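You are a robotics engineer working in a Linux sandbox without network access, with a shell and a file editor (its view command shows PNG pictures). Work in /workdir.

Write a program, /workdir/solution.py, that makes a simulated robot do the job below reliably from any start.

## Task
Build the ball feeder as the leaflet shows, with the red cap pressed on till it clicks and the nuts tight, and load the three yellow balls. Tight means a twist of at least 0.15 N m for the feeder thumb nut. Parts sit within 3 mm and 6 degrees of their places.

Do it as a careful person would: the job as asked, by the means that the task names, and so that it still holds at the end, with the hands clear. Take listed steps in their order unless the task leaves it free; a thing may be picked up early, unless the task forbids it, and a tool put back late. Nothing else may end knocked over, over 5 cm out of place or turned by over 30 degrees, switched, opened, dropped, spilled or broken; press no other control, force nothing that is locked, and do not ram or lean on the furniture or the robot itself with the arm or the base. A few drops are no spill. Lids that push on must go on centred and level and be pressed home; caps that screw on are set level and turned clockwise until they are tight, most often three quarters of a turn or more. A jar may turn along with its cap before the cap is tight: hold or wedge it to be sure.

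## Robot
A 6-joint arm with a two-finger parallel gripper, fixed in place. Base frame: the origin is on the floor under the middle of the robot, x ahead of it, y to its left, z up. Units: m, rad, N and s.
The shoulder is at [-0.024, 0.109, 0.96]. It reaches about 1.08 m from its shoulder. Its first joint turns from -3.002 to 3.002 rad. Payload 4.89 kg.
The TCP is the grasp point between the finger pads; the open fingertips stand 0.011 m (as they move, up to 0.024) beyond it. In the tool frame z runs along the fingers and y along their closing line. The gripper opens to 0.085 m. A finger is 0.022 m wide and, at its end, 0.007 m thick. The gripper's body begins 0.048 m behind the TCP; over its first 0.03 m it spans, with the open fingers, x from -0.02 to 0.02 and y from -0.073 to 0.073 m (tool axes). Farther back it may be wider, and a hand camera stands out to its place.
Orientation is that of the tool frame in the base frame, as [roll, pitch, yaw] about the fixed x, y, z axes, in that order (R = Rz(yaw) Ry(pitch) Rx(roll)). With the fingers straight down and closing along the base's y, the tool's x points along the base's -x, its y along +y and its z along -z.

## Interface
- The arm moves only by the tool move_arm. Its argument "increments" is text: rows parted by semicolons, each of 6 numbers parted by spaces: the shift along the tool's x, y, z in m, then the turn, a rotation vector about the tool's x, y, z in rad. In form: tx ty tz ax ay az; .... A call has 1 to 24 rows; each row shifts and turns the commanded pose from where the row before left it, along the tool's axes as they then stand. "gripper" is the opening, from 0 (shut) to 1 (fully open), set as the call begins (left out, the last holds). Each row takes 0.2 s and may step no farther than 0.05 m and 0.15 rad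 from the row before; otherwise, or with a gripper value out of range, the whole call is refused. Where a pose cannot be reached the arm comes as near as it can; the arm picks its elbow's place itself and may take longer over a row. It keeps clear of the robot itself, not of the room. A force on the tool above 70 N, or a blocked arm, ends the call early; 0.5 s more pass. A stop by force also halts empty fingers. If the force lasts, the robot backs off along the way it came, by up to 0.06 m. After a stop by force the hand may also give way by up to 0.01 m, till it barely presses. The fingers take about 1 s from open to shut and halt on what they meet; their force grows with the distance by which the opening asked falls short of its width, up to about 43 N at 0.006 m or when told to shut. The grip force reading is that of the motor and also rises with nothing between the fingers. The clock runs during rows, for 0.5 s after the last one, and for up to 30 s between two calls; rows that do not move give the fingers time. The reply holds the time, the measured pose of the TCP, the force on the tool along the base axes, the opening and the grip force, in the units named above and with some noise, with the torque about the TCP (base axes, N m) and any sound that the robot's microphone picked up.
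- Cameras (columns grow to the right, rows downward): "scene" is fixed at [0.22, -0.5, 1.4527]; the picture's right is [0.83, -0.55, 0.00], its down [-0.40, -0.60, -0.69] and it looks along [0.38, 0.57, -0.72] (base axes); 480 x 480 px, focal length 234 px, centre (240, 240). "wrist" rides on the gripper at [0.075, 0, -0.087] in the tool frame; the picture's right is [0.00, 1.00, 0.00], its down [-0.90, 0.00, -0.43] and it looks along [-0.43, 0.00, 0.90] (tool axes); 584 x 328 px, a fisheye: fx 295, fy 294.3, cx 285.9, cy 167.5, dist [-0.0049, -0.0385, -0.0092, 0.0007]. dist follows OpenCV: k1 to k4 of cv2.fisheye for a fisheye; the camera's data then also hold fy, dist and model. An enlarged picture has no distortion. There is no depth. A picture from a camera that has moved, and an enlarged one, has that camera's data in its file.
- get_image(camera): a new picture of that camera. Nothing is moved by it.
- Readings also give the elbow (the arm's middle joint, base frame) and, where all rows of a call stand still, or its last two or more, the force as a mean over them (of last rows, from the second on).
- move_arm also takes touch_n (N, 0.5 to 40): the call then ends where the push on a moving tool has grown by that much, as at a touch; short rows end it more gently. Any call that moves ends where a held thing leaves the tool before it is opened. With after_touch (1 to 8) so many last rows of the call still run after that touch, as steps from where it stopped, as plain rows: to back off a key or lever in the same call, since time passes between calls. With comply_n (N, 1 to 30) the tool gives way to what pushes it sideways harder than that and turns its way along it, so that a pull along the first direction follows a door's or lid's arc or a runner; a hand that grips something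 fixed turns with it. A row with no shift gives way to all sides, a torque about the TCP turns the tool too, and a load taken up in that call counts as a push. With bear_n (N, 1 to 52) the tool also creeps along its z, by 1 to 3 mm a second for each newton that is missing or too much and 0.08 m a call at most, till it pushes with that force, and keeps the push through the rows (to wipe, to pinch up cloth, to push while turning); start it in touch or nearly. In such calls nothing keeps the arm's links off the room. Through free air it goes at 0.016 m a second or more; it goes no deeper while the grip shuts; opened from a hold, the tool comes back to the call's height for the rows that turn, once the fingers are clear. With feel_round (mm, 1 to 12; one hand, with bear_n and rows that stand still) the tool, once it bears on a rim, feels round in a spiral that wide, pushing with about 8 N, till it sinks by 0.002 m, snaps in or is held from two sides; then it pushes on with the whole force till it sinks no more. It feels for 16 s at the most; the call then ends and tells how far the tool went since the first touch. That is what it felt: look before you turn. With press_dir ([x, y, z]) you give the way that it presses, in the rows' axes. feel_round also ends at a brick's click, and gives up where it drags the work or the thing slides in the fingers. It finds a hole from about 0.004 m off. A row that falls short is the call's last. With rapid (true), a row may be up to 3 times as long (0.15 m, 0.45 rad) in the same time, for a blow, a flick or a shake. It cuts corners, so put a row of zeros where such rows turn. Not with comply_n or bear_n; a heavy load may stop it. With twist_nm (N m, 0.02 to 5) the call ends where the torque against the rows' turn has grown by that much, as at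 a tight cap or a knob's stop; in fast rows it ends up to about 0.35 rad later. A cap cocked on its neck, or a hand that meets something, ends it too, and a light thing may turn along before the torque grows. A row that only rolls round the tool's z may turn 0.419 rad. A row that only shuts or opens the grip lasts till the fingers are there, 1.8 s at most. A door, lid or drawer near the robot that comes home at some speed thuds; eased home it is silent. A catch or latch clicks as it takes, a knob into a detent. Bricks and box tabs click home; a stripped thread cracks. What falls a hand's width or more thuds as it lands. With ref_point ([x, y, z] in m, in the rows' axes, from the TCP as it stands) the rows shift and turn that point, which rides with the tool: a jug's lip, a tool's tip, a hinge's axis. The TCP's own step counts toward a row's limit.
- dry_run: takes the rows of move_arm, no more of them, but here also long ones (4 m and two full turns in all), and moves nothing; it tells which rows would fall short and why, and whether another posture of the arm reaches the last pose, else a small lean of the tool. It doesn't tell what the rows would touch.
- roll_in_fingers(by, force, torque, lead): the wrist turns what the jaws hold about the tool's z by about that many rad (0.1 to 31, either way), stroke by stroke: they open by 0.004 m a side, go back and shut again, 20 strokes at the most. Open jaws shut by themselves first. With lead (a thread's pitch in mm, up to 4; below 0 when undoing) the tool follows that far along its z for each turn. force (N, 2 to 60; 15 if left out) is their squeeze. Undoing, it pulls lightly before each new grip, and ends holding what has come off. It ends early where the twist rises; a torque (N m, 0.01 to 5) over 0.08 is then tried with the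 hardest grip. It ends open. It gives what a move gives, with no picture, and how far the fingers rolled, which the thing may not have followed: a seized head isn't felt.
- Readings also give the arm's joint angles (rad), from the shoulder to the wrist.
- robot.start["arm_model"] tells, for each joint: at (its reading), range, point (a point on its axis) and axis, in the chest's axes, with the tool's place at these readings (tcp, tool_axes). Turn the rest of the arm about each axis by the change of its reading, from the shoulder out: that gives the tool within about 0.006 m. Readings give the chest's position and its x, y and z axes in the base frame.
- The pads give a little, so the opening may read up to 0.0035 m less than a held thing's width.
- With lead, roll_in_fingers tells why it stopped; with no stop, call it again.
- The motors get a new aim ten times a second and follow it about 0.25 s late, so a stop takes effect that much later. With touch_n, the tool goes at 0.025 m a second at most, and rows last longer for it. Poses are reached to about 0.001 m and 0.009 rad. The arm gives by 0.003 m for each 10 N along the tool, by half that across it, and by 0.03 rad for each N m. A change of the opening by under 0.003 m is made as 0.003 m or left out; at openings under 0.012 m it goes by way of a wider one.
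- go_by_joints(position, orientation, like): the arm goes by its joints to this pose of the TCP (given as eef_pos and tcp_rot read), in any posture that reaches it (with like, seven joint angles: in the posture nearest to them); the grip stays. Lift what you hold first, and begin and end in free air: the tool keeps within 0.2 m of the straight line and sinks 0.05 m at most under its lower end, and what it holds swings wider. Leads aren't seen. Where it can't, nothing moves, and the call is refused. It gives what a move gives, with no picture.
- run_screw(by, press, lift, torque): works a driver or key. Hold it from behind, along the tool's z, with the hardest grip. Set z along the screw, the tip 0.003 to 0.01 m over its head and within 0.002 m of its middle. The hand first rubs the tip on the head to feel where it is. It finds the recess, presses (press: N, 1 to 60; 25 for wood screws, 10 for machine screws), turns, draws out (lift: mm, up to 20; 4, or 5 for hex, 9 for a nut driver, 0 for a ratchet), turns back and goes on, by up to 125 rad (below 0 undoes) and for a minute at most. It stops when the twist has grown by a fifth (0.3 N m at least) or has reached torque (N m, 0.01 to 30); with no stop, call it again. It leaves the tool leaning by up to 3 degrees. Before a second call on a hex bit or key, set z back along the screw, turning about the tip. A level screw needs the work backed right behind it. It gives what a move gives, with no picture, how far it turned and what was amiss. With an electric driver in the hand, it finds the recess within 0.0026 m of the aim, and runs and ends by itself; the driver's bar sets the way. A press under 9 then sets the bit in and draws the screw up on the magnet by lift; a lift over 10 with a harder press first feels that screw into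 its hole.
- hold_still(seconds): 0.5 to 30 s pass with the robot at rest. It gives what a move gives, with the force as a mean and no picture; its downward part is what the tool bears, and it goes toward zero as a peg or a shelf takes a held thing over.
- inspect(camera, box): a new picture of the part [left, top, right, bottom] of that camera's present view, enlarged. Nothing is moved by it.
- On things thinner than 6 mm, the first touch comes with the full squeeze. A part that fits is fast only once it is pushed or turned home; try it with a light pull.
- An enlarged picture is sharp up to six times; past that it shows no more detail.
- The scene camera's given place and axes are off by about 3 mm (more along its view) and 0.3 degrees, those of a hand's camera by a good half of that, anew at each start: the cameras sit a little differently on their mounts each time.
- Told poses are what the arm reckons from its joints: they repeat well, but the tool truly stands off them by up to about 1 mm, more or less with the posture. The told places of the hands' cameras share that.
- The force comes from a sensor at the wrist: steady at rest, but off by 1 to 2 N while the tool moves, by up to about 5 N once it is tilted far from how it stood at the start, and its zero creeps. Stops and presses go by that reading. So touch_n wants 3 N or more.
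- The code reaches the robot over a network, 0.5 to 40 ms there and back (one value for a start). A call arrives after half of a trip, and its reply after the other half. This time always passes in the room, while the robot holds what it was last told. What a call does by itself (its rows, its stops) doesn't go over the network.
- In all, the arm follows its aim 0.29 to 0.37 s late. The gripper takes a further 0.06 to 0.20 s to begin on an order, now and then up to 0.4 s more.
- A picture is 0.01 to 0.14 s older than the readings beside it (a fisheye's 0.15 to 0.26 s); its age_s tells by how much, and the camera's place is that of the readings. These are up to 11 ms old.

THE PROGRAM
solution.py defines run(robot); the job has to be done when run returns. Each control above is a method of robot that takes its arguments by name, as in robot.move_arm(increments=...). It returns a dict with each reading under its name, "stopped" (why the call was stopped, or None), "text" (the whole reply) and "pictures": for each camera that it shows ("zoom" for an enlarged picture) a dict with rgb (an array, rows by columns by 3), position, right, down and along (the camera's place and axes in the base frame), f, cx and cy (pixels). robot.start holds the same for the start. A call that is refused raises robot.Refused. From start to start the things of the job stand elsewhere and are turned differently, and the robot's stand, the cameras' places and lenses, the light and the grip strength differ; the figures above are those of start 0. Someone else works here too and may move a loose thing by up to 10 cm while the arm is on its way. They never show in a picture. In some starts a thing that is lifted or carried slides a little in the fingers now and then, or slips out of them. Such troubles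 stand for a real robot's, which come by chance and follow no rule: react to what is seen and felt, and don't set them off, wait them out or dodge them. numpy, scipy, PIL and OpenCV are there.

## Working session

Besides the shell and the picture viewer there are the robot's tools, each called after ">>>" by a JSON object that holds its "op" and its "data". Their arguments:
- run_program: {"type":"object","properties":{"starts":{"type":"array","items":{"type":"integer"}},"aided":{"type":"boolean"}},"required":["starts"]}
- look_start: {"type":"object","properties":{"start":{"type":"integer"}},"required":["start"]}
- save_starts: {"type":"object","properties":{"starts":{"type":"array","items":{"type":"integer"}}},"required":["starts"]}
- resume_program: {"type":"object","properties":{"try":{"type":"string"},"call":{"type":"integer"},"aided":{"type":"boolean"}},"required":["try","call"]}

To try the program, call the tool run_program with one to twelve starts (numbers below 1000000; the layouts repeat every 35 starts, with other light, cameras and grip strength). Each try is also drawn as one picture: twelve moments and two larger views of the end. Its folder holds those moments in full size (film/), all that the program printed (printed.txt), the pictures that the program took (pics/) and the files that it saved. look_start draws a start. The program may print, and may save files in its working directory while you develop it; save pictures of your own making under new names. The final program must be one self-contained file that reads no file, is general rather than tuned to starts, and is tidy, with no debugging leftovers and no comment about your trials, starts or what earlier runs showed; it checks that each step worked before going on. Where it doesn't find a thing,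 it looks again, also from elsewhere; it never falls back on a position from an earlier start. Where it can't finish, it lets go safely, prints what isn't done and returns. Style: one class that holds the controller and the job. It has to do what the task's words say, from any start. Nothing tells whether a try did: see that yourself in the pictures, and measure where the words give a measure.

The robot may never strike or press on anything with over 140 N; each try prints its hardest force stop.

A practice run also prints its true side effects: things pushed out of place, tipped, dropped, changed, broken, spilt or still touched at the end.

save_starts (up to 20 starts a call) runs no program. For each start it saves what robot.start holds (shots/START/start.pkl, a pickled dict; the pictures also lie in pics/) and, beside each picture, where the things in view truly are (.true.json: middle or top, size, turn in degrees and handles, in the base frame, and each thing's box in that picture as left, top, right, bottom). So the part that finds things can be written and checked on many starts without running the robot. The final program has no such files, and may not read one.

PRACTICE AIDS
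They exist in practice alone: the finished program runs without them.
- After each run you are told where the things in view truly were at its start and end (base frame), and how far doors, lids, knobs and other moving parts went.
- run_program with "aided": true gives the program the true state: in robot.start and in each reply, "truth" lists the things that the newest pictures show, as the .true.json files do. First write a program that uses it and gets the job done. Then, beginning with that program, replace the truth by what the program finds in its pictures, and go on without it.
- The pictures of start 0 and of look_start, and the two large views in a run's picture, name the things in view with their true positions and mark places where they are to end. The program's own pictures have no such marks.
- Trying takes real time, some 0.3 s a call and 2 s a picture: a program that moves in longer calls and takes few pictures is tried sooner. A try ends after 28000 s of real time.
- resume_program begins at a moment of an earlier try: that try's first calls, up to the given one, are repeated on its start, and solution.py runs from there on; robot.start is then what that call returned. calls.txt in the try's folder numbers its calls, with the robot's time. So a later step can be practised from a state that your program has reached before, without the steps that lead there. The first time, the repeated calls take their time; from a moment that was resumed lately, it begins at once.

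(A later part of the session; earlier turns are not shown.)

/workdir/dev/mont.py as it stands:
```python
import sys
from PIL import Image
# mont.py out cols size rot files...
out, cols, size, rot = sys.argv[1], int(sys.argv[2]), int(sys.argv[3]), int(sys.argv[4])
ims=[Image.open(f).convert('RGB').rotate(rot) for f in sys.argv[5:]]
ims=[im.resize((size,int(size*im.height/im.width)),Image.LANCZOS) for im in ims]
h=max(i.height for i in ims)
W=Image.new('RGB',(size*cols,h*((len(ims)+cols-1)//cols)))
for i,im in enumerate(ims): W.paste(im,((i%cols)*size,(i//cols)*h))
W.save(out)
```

```bash
cd /workdir; ls runs | tail -8; for s in 13; do grep -n -E "^(STEP|MISHAP|NOT|END|Trace|[A-Za-z]*Error)" runs/021_start$s/log.txt; done; awk '/^STEP 14/{f=1} f' runs/021_start13/log.txt | cut -c1-260 | head -80
```

```text
017_start7
018_start7
019_start7
020_start7
021_start0
021_start13
021_start15
021_start7
20:STEP 0 chute after call 20 wall 75
54:STEP 1 motor after call 49 wall 150
82:STEP 2 long spacer after call 72 wall 201
107:STEP 3 long spacer after call 92 wall 250
134:STEP 4 long spacer after call 114 wall 313
162:STEP 5 lower deck after call 137 wall 380
190:STEP 6 pocket disc after call 160 wall 440
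221:STEP 7 cap after call 186 wall 505
250:STEP 8 short spacer after call 210 wall 567
278:STEP 9 short spacer after call 233 wall 631
305:STEP 10 short spacer after call 255 wall 689
331:STEP 11 top deck after call 276 wall 752
356:STEP 12 nut after call 296 wall 809
404:STEP 13 nut after call 328 wall 1344
450:STEP 14 nut after call 358 wall 1821
466:MISHAP the nut slipped out of the fingers
468:STEP 14 nut after call 372 wall 1848
681:MISHAP the fingers did not close on the ball
683:STEP 14 nut after call 552 wall 2260
711:MISHAP the fingers did not close on the ball
713:STEP 14 nut after call 575 wall 2313
763:MISHAP there is no place to look from
764:Traceback (most recent call last):
802:RuntimeError: there is no place to look from
804:END calls 620 wall 2434
STEP 14 nut after call 358 wall 1821
   #359 t909 move {'gripper': 1.0} n=12 p=[ 725.4  -96.5 1063.2] F=[-1.0, -0.4, 0.1] M=[0.05, -0.14, -0.01] w=85.1 g=0  
  scan 360 0.4s collar 3.67, nut 3.66, ball 3.57, ball ring 3.33
   #361 t912 move {'gripper': 1.0} n=8 p=[805.6 -59.6 914.6] F=[-1.8, 1.0, -0.7] M=[-0.13, -0.17, 0.15] w=85.1 g=0  
  tri nut True view 362 mid [ 734.85 -106.51  756.05] foot 8.2 tilt 0.0 like 2.56 views 360 362 0.7s
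  plan nut 0.3s cost 0.33 lean 0 take [ -0.    -0.   -37.61] put [-0.13  0.07 -1.32]
   #363 t914 move  n=1 p=[805.5 -59.5 923.3] F=[-1.0, 1.0, -0.7] M=[-0.14, -0.06, 0.1] w=85.1 g=0  
   #364 t916 move {'gripper': 0.39} n=10 p=[ 734.6 -106.5  802.6] F=[-1.2, -0.3, 0.2] M=[0.04, -0.15, -0.01] w=33.3 g=0  
  fit take nut view 365 share 0.63 like 2.53 moved [ 0.07  0.37 -0.  ] [-0.   -0.   -0.03] 
  align 0 calls, miss [0.42 0.33 0.36] [-1.22 -4.17 -2.48]
   #366 t919 move {'touch_n': 4} n=9 p=[ 734.4 -106.5  776.4] F=[-1.1, 0.3, 0.0] M=[-0.03, -0.13, -0.01] w=33.3 g=0  
   #367 t920 move {'gripper': 0.0} n=2 p=[ 734.4 -106.5  776.5] F=[-1.0, -0.1, 0.3] M=[0.01, -0.13, -0.01] w=23.7 g=22  
   #368 t922 move  n=5 p=[ 734.6 -106.8  801.5] F=[-1.2, 0.4, -0.4] M=[-0.04, -0.18, -0.02] w=23.7 g=23  
   #369 t923 move  n=5 p=[ 734.3 -106.3  918.6] F=[-1.2, -0.1, -1.1] M=[0.02, -0.17, -0.02] w=23.7 g=23  
   #370 t925 move  n=9 p=[728.2 112.6 918.3] F=[-0.8, -0.3, -0.3] M=[0.06, -0.1, -0.01] w=0.0 g=18 stopped in row 6: the held thing left the tool; the commanded pose is now the measured one 
   #371 t926 hold {'seconds': 0.6} n=1 p=[728.2 112.2 918.6] F=[-0.7, -0.2, -0.2] M=[0.03, -0.09, 0.0] w=0.0 g=18  
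MISHAP the nut slipped out of the fingers
   #372 t927 move  n=1 p=[728.2 112.2 918.5] F=[-0.6, -0.3, -0.5] M=[0.05, -0.07, 0.0] w=0.0 g=18  
STEP 14 nut after call 372 wall 1848
   #373 t929 move {'gripper': 1.0} n=7 p=[ 714.9  113.2 1063.1] F=[-1.0, -0.5, -0.3] M=[0.07, -0.14, -0.02] w=85.1 g=0  
  scan 374 0.1s 
   #375 t931 move {'gripper': 1.0} n=4 p=[ 715.   113.2 1063. ] F=[-1.2, -0.4, -0.4] M=[0.06, -0.16, -0.01] w=85.1 g=0  
  scan 376 0.1s 
   #377 t934 move {'gripper': 1.0} n=11 p=[ 748.7 -125.3 1210.2] F=[-0.5, 0.3, -0.3] M=[-0.03, -0.06, -0.01] w=85.1 g=0  
  scan 378 0.5s ball 3.77, ball 3.74, collar 3.56, ball ring 3.40, tube 3.38, nut 3.18
   #379 t937 move {'gripper': 1.0} n=10 p=[ 864.    38.6 1063. ] F=[-1.4, -0.2, 0.1] M=[0.03, -0.19, -0.01] w=85.1 g=0  
  scan 380 0.3s nut 3.06, tube 2.52
   #381 t939 move {'gripper': 1.0} n=8 p=[890.6 -45.8 909.1] F=[-2.0, -0.1, 0.9] M=[-0.07, -0.25, -0.18] w=85.1 g=0  
  tri nut True view 382 mid [879.96  39.95 756.17] foot 4.8 tilt 90.0 like 2.21 views 380 382 0.7s
  plan nut 0.0s None
   #383 t941 move  n=1 p=[890.6 -45.6 924.4] F=[-1.9, -0.8, -0.5] M=[0.11, -0.25, -0.19] w=85.1 g=0  
   #384 t945 move {'gripper': 1.0} n=17 p=[ 618.5  347.9 1208.7] F=[-1.2, -0.4, -1.1] M=[0.07, -0.15, -0.02] w=85.1 g=0  
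  scan 385 0.2s 
  spot [662.35 357.89 740.05]
   #386 t949 move {'gripper': 1.0} n=14 p=[ 867.3   39.8 1063.4] F=[-2.1, 0.0, -0.2] M=[-0.01, -0.3, -0.03] w=85.1 g=0  
  scan 387 0.3s nut 3.15
   #388 t951 move {'gripper': 1.0} n=8 p=[890.7 -45.6 911.1] F=[-1.8, -0.5, 0.3] M=[0.04, -0.24, -0.16] w=85.1 g=0  
  tri nut True view 389 mid [879.23  40.02 751.93] foot 0.5 tilt 82.1 like 2.27 views 387 389 0.7s
  plan nut 0.0s None
   #390 t953 move  n=1 p=[890.7 -45.6 924.2] F=[-1.6, -0.3, 0.1] M=[0.01, -0.22, -0.17] w=85.1 g=0  
   #391 t955 move {'gripper': 1.0} n=7 p=[ 895.6   35.6 1050.8] F=[-1.0, 0.3, -0.7] M=[-0.03, -0.15, -0.02] w=85.1 g=0  
  scan 392 0.4s 
   #393 t958 move {'gripper': 1.0} n=9 p=[ 830.5 -171.6 1064.2] F=[-1.5, 0.9, -0.4] M=[-0.11, -0.21, 0.0] w=85.1 g=0  
  scan 394 0.3s ball 3.75, ball 3.72, collar 3.71, tube 3.12
   #395 t960 move {'gripper': 1.0} n=7 p=[860.5 -88.1 944.3] F=[-1.7, 0.7, -1.1] M=[-0.13, -0.17, 0.14] w=85.1 g=0  
  tri tube True view 396 mid [ 843.59 -171.66  788.05] foot 8.2 tilt 0.0 like 2.49 views 394 396 0.6s
  plan tube 0.1s cost 0.03 lean 0 take [-0.   0.  -9.4] put [ 0.  0. 15.]
   #397 t964 move {'gripper': 0.69} n=8 p=[ 843.7 -172.8  865.2] F=[-1.0, 0.3, -0.1] M=[-0.05, -0.13, 0.0] w=58.5 g=0  
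  fit take tube view 398 share 0.80 like 2.47 moved [-0.19  0.37  0.  ] [-0.03  0.   -1.1 ] 
   #399 t964 move  n=1 p=[ 843.5 -170.9  864.5] F=[-1.6, 0.2, -0.4] M=[-0.02, -0.2, -0.02] w=58.5 g=0  
  align 1 calls, miss [-0.07 -0.42 -0.33] [-4.48 -1.29 -3.62]
   #400 t967 move {'touch_n': 4} n=12 p=[ 843.7 -170.9  822.2] F=[-1.5, 0.3, -0.4] M=[-0.04, -0.2, -0.02] w=58.5 g=0  
   #401 t969 move {'gripper': 0.0} n=2 p=[ 843.6 -170.9  822.4] F=[-1.5, 0.5, -0.4] M=[-0.06, -0.2, -0.02] w=47.7 g=22  
   #402 t971 move  n=5 p=[ 843.5 -170.9  846.8] F=[-0.9, -0.1, -0.9] M=[0.01, -0.13, -0.02] w=47.7 g=22  
   #403 t973 move  n=5 p=[ 843.7 -170.6  965.1] F=[-0.9, -0.1, -0.6] M=[0.02, -0.1, -0.02] w=46.6 g=21  
   #404 t977 move  n=19 p=[659.3 357.8 845.8] F=[-0.4, 0.3, -0.3] M=[-0.05, -0.05, 0.0] w=46.6 g=22  
  inhand tube view 405 like 2.45 moved [0.08 0.52 4.09] [-0.05 -0.16 -2.18]
   #406 t978 move  n=1 p=[660.  357.  849.6] F=[-1.1, -0.2, -0.7] M=[0.03, -0.16, -0.01] w=46.6 g=22  
   #407 t979 move  n=1 p=[662.1 357.9 848.6] F=[-1.4, 0.1, -1.4] M=[-0.02, -0.18, -0.01] w=46.6 g=22  
  align 1 calls, miss [ 0.38 -0.14 -0.11] [-1.05  2.85 -6.13]
   #408 t982 move {'touch_n': 4} n=20 p=[661.9 358.1 826.3] F=[-1.7, 0.5, -0.2] M=[-0.04, -0.2, -0.02] w=46.6 g=21 stopped in row 15: the force on the tool 
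   #409 t984 hold {'seconds': 0.6} n=1 p=[661.9 358.  826.3] F=[-1.6, 0.5, 0.0] M=[-0.06, -0.19, -0.02] w=46.6 g=22  
   #410 t985 move {'touch_n': 4} n=8 p=[661.8 358.2 826.3] F=[-1.4, 0.7, -0.3] M=[-0.06, -0.2, -0.01] w=46.6 g=22 stopped in row 3: the force on the tool  
   #411 t986 hold {'seconds': 0.6} n=1 p=[661.8 358.1 826.3] F=[-1.8, 0.2, -0.1] M=[-0.04, -0.2, -0.02] w=46.6 g=22  
  lower left 7.8
   #412 t987 move {'gripper': 0.69} n=2 p=[661.8 358.2 826.4] F=[-1.8, 0.4, -0.4] M=[-0.06, -0.23, -0.02] w=58.5 g=0  
   #413 t990 move  n=9 p=[661.9 357.6 909.9] F=[-0.9, -0.3, -0.2] M=[0.03, -0.11, -0.02] w=58.5 g=0  
   #414 t993 move {'gripper': 1.0} n=14 p=[ 867.8   37.1 1062.4] F=[-1.8, 1.0, -0.3] M=[-0.15, -0.23, -0.01] w=85.1 g=0  
  scan 415 0.3s nut 3.20, tube 2.57, tube 2.44
   #416 t996 move {'gripper': 1.0} n=11 p=[873.3 -46.  907.2] F=[-1.4, 0.0, 0.9] M=[-0.1, -0.17, -0.13] w=85.1 g=0  
  tri nut True view 417 mid [878.17  39.88 751.66] foot 0.2 tilt 90.0 like 2.38 views 415 417 0.8s
  plan nut 0.0s None
   #418 t998 move  n=1 p=[872.3 -45.1 923.1] F=[-1.7, -0.8, 0.4] M=[0.06, -0.23, -0.15] w=85.1 g=0  
   #419 t1002 move {'gripper': 1.0} n=17 p=[ 619.8  357.  1209.3] F=[-1.4, 0.1, -0.6] M=[-0.01, -0.18, -0.02] w=85.1 g=0  
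  scan 420 0.2s tube 3.78, tube 2.92
   #421 t1006 move {'gripper': 1.0} n=12 p=[ 781.6   48.5 1201.2] F=[-2.0, -0.1, -0.1] M=[0.02, -0.28, -0.02] w=85.1 g=0  
  scan 422 0.5s nut 3.12
   #423 t1008 move {'gripper': 1.0} n=5 p=[ 725.6   31.5 1209.3] F=[-1.8, 0.5, -0.8] M=[-0.07, -0.25, -0.02] w=85.1 g=0  
  scan 424 0.3s nut 3.04, tube 2.81
  spot [662.05 -43.59 740.05]
```

```bash
cd /workdir; ls runs/021_start13 | grep -v -E "^(d|v|state_)[0-9]+" ; python3 dev/mont.py /tmp/a.png 3 480 0 runs/021_start13/d378_*.jpg runs/021_start13/d380_*.jpg runs/021_start13/d382_*.jpg runs/021_start13/d387_*.jpg runs/021_start13/d417_*.jpg runs/021_start13/d422_*.jpg
```

```text
calls.txt
film
film.png
log.txt
pics
printed.txt
solution.py
```

View /tmp/a.png

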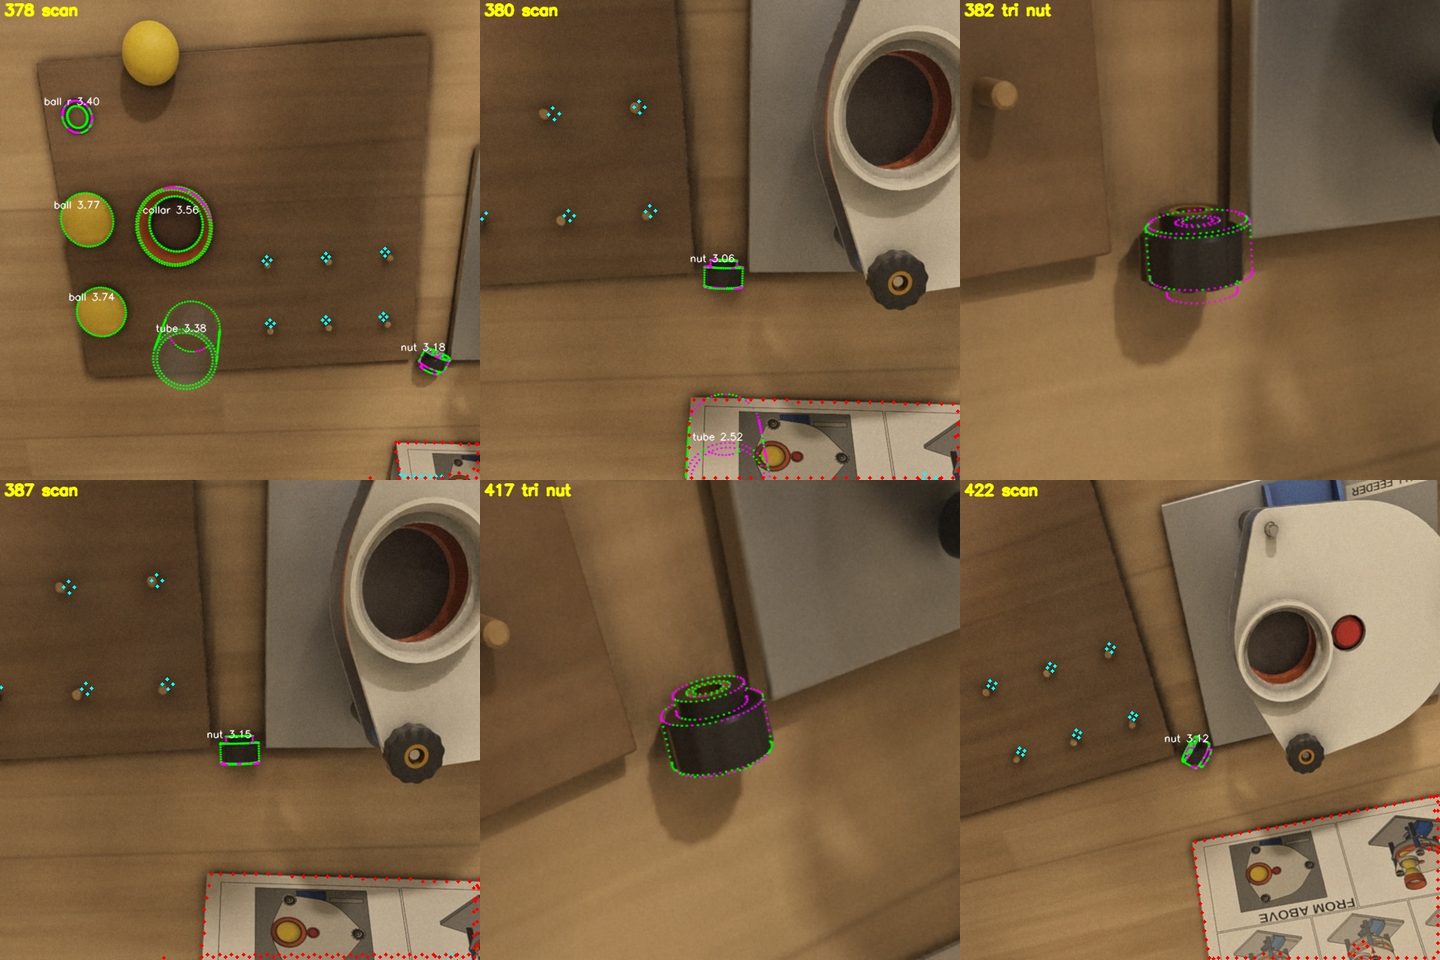

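```bash
cd /workdir; awk '/^STEP 1 /{f=1} /^STEP 2 /{f=0} f' runs/021_start15/log.txt | cut -c1-230 | head -75; python3 dev/mont.py /tmp/a.png 3 480 0 runs/021_start15/d05[3-9]_*.jpg runs/021_start15/d064_*.jpg runs/021_start15/d070_*.jpg
```

```text
STEP 1 motor after call 44 wall 146
   #45 t98 move {'gripper': 1.0} n=12 p=[ 729.6  535.  1051.6] F=[0.0, 0.1, -0.6] M=[0.0, 0.0, -0.01] w=84.8 g=0  
  scan 46 0.9s motor 3.43, tube 2.46
   #47 t101 move {'gripper': 1.0} n=7 p=[811.3 493.8 944.1] F=[-0.6, 1.2, -0.4] M=[-0.1, -0.08, -0.03] w=84.8 g=0  
  tri motor True view 48 mid [800.59 578.62 788.9 ] foot 8.3 tilt 0.0 like 2.60 views 46 48 0.5s
  plan motor 0.0s cost 0.81 lean -16 take [ 12.11 -10.46  49.17] put [ -1.06 -15.99  -3.74]
   #49 t105 move {'gripper': 0.21} n=12 p=[788.8 564.7 889.8] F=[0.5, 0.2, 0.1] M=[-0.04, 0.08, 0.01] w=18.2 g=0  
  fit take motor view 50 share 0.48 like 2.18 moved [ 0.09 -0.44  0.  ] [ 0.    0.02 -0.23] 
   #51 t106 move  n=1 p=[788.8 564.8 889.9] F=[0.3, 0.2, 0.1] M=[-0.03, 0.07, 0.01] w=18.2 g=0  
   #52 t107 move  n=1 p=[788.5 563.8 889.8] F=[0.1, 0.4, -0.1] M=[-0.06, 0.01, -0.01] w=18.2 g=0  
  align 2 calls, miss [-0.31  0.15  0.87] [2.48 2.78 3.52]
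   #53 t110 move {'touch_n': 4} n=15 p=[798.3 575.1 837.1] F=[0.0, 0.3, -0.1] M=[-0.04, 0.01, 0.0] w=18.2 g=0  
   #54 t112 move {'gripper': 0.0} n=2 p=[798.3 575.  837.3] F=[0.2, 0.5, -0.2] M=[-0.06, 0.03, -0.01] w=7.9 g=25  
   #55 t114 move  n=5 p=[798.3 575.1 863.2] F=[-0.1, 0.3, 0.6] M=[-0.03, -0.01, -0.02] w=7.9 g=18  
   #56 t115 move  n=5 p=[798.1 575.4 977.9] F=[0.0, 0.8, -3.6] M=[-0.09, -0.01, -0.04] w=7.9 g=25  
   #57 t118 move  n=13 p=[735.1 202.6 979.1] F=[0.3, 0.7, -3.0] M=[-0.12, 0.11, -0.04] w=7.9 g=24  
  inhand motor view 58 like 1.50 moved [-0.   -0.85 -0.04] [-0.22  0.02 -1.2 ]
  fit check_base base view 59 share 0.85  moved [ 0.02 -0.   -0.09] [-0.    0.    0.16] 
   #60 t124 move {'touch_n': 5} n=24 p=[735.2 202.4 878.1] F=[0.1, -0.4, -1.3] M=[-0.1, 0.01, -0.03] w=7.9 g=25 stopped in row 24: the force on the tool 
   #61 t126 hold {'seconds': 0.6} n=1 p=[735.2 202.5 878.2] F=[-0.1, 0.1, -2.0] M=[-0.09, 0.04, -0.04] w=7.9 g=24  
   #62 t129 move  n=13 p=[734.2 203.2 979.4] F=[0.4, 0.2, -3.1] M=[-0.06, 0.09, -0.05] w=7.9 g=25  
   #63 t130 move  n=4 p=[734.2 203.2 979. ] F=[0.6, 0.0, -3.2] M=[-0.03, 0.12, -0.04] w=7.9 g=24  
  inhand motor view 64 like 1.51 moved [ 1.26 -0.45 -1.42] [-0.33 -0.72 -1.39]
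  fit check_base base view 65 share 0.84  moved [ 0.18 -0.13  0.03] [-0.    0.   -0.02] 
   #66 t136 move {'touch_n': 5} n=24 p=[737.2 203.1 878.3] F=[0.5, -0.1, -1.4] M=[-0.07, 0.09, -0.04] w=7.9 g=24 stopped in row 24: the force on the tool 
   #67 t137 hold {'seconds': 0.6} n=1 p=[737.6 202.9 878.3] F=[0.3, 0.3, -2.2] M=[-0.06, 0.11, -0.03] w=7.9 g=24  
   #68 t141 move  n=13 p=[736.8 203.4 977.2] F=[0.1, 0.1, -3.3] M=[-0.06, 0.05, -0.04] w=7.9 g=25  
   #69 t142 move  n=4 p=[736.9 203.4 977.5] F=[0.2, 0.3, -3.3] M=[-0.08, 0.06, -0.04] w=7.9 g=25  
  inhand motor view 70 like 1.86 moved [-26.5   -0.31  -3.27] [  0.19 -51.16   0.12]
  fit check_base base view 71 share 0.83  moved [-0.19  0.15 -0.03] [ 0.   -0.   -0.02] 
   #72 t148 move {'touch_n': 5} n=24 p=[751.2 202.3 890.7] F=[-0.5, 0.1, -1.7] M=[0.02, -0.2, 0.09] w=7.9 g=25  
   #73 t150 move {'touch_n': 5} n=9 p=[751.2 202.5 874.6] F=[-1.0, -0.1, -2.2] M=[0.04, -0.22, 0.05] w=7.9 g=25 stopped in row 5: the force on the tool  
   #74 t151 hold {'seconds': 0.6} n=1 p=[751.3 202.5 875. ] F=[-0.7, 0.0, -2.3] M=[0.03, -0.17, 0.06] w=7.9 g=24  
   #75 t154 move  n=13 p=[751.  201.9 974.5] F=[-0.9, -0.2, -2.9] M=[0.06, -0.16, 0.04] w=7.9 g=24  
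   #76 t156 move  n=4 p=[751.1 201.9 974.2] F=[-0.9, -0.4, -2.7] M=[0.09, -0.17, 0.02] w=7.9 g=25  
  inhand motor view 77 like 1.84 moved [-1.02 -0.39  0.16] [-0.75 -0.7   0.98]
  fit check_base base view 78 share 0.89  moved [-0.55  0.16  0.02] [-0.   -0.   -0.06] 
   #79 t161 move {'touch_n': 5} n=24 p=[751.  203.3 884.1] F=[-0.8, 0.0, -1.9] M=[0.04, -0.22, 0.06] w=7.9 g=25 stopped in row 21: the force on the tool 
   #80 t162 hold {'seconds': 0.6} n=1 p=[750.9 203.4 884.4] F=[-1.0, 0.1, -2.1] M=[0.02, -0.23, 0.07] w=7.9 g=24  
   #81 t165 move  n=12 p=[751.1 202.5 975.2] F=[-0.9, 0.0, -2.7] M=[0.05, -0.17, 0.05] w=7.9 g=25  
MISHAP the motor does not go onto its seat
   #82 t166 move  n=1 p=[751.2 202.6 975.2] F=[-0.7, 0.1, -2.3] M=[0.03, -0.16, 0.06] w=7.9 g=24  
   #83 t167 move  n=16 p=[754.1 229.7 974.5] F=[-0.9, -0.3, -2.3] M=[0.08, -0.18, 0.03] w=7.9 g=25  {'out of reach, approached as far as the arm can': 'row 1 (row 1: joint 3 at its end (1 is at the shoulder); short by 0.008 m and 
  inhand motor view 84 like 1.95 moved [-5.71 -0.16  8.19] [-0.32 -0.14  0.39]
   #85 t168 move  n=1 p=[752.8 229.5 979.5] F=[-0.4, 0.0, -2.4] M=[0.05, -0.13, 0.04] w=7.9 g=25  {'out of reach, approached as far as the arm can': 'row 1 (row 1: joint 3 at its end (1 is at the shoulder); short by 0.006 m and 0.
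   #86 t169 move  n=9 p=[753.3 230.4 978.6] F=[-0.9, 0.0, -2.4] M=[0.03, -0.18, 0.06] w=7.9 g=25  {'out of reach, approached as far as the arm can': 'row 1 (row 1: joint 3 at its end (1 is at the shoulder); short by 0.036 m and 0.
   #87 t170 move  n=9 p=[753.5 230.5 977.8] F=[-0.5, 0.0, -2.4] M=[0.03, -0.15, 0.06] w=7.9 g=25  {'out of reach, approached as far as the arm can': 'row 1 (row 1: joint 3 at its end (1 is at the shoulder); short by 0.036 m and 0.
   #88 t171 move  n=9 p=[755.3 228.2 976.9] F=[-0.7, 0.2, -2.4] M=[0.01, -0.16, 0.08] w=7.9 g=25  {'out of reach, approached as far as the arm can': 'row 1 (row 1: joint 3 at its end (1 is at the shoulder); short by 0.034 m and 0.
   #89 t173 move  n=9 p=[ 646.3  533.1 1049.9] F=[-0.5, 0.5, -2.9] M=[0.0, -0.11, 0.06] w=7.9 g=25  
  align 4 calls, miss [ 160.52   40.49 -175.93] [ -29.33   54.12 1442.06]
   #90 t178 move {'touch_n': 4} n=20 p=[ 649.2  532.5 1012.9] F=[-0.5, 0.5, -2.4] M=[-0.02, -0.12, 0.09] w=7.9 g=25  
   #91 t179 move {'touch_n': 4} n=1 p=[ 649.1  532.8 1011.8] F=[-0.7, 0.5, -2.6] M=[-0.02, -0.14, 0.06] w=7.9 g=24  
   #92 t180 move {'touch_n': 4} n=1 p=[ 648.7  532.3 1009.7] F=[-1.1, 0.4, -3.0] M=[0.0, -0.16, 0.04] w=7.9 g=25  
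   #93 t181 move {'touch_n': 4} n=1 p=[ 648.8  532.5 1008.1] F=[-1.0, 0.4, -3.0] M=[-0.01, -0.15, 0.04] w=7.9 g=25  
   #94 t182 move {'touch_n': 4} n=1 p=[ 649.8  532.4 1006.4] F=[-0.9, 0.4, -2.7] M=[-0.02, -0.15, 0.04] w=7.9 g=25  
   #95 t182 move {'touch_n': 4} n=1 p=[ 649.8  532.6 1005.5] F=[-0.7, 0.3, -2.6] M=[-0.01, -0.14, 0.05] w=7.9 g=25  
   #96 t195 move {'bear_n': 6, 'feel_round': 3, 'press_dir': [-0.5547, -0.0246, 0.8317]} n=2 p=[649.2 532.7 924.8] F=[-0.7, 0.7, -2.8] M=[-0.04, -0.13, 0.08] w=7.9 g=25  
   #97 t198 move {'touch_n': 4} n=24 p=[648.  531.7 923.7] F=[-0.6, -0.5, -2.0] M=[0.1, -0.1, 0.02] w=7.9 g=25  {'out of reach, approached as far as the arm can': 'row 10 (row 10: joint 3 at its end (1 is at the shoulder); short b
   #98 t202 move {'touch_n': 4} n=22 p=[658.  533.6 870.1] F=[-0.8, 0.0, -2.2] M=[0.06, -0.15, 0.05] w=7.9 g=25 stopped in row 17: the force on the tool 
   #99 t203 hold {'seconds': 0.6} n=1 p=[658.1 533.6 870.4] F=[-0.5, -0.4, -2.1] M=[0.09, -0.12, 0.03] w=7.9 g=25  
   #100 t204 move {'touch_n': 4} n=24 p=[655.7 532.9 870.3] F=[0.2, 0.1, 0.0] M=[0.12, -0.09, 0.03] w=7.9 g=25  {'out of reach, approached as far as the arm can': 'row 2 (row 2: joint 3 at its end (1 is at the shoulder); short by 
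   #101 t205 move {'touch_n': 4} n=3 p=[655.7 532.4 870.3] F=[-0.1, -0.4, -1.4] M=[0.09, -0.06, 0.03] w=7.9 g=25 stopped in row 3: the force on the tool  
   #102 t206 hold {'seconds': 0.6} n=1 p=[655.8 532.6 870.5] F=[-0.3, -0.2, -2.1] M=[0.09, -0.07, 0.03] w=7.9 g=25  
   #103 t223 move {'bear_n': 6, 'feel_round': 3, 'press_dir': [-0.4457, 0.0166, 0.895]} n=2 p=[656.7 531.5 870.4] F=[0.8, -0.6, 4.5] M=[0.09, -0.07, 0.03] w=7.6 g=25  {'out of reach, approached as far as the arm can': 'row 2 (row 
  lower left 27.1
   #104 t225 move {'gripper': 0.21} n=2 p=[656.6 531.4 870.4] F=[-0.3, -0.7, 0.3] M=[0.05, -0.1, 0.04] w=18.2 g=0  
   #105 t226 move  n=6 p=[657.7 531.  872.4] F=[-0.3, 0.1, 0.1] M=[0.01, -0.03, 0.03] w=18.2 g=0  {'out of reach, approached as far as the arm can': 'row 1 (row 1: joint 3 at its end (1 is at the shoulder); short by 0.011 m and 0.
STEP 1 motor after call 105 wall 346
   #106 t228 move {'gripper': 1.0} n=7 p=[ 625.   520.8 1018.8] F=[-0.1, 0.4, -0.3] M=[-0.05, 0.0, -0.01] w=85.1 g=0  
  scan 107 2.6s motor 3.66, pocket disc 3.48, tube 2.42
   #108 t233 move {'gripper': 1.0} n=7 p=[670.8 441.  902.3] F=[-0.2, 0.9, -0.6] M=[-0.06, -0.03, 0.03] w=85.1 g=0  
  tri motor True view 109 mid [655.53 525.22 788.9 ] foot 8.3 tilt 0.0 like 2.62 views 107 109 0.6s
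  plan motor 0.0s cost 0.20 lean 0 take [-0.   -0.   14.68] put [-0.02 -0.02 -3.68]
   #110 t236 move {'gripper': 0.21} n=7 p=[638.  519.8 849.3] F=[0.1, -0.2, 0.3] M=[0.04, 0.0, 0.01] w=17.5 g=0  
  fit take motor view 111 share 0.46 like 1.87 moved [-0.07  0.92  0.  ] [ 0.    0.   -1.12] 
```

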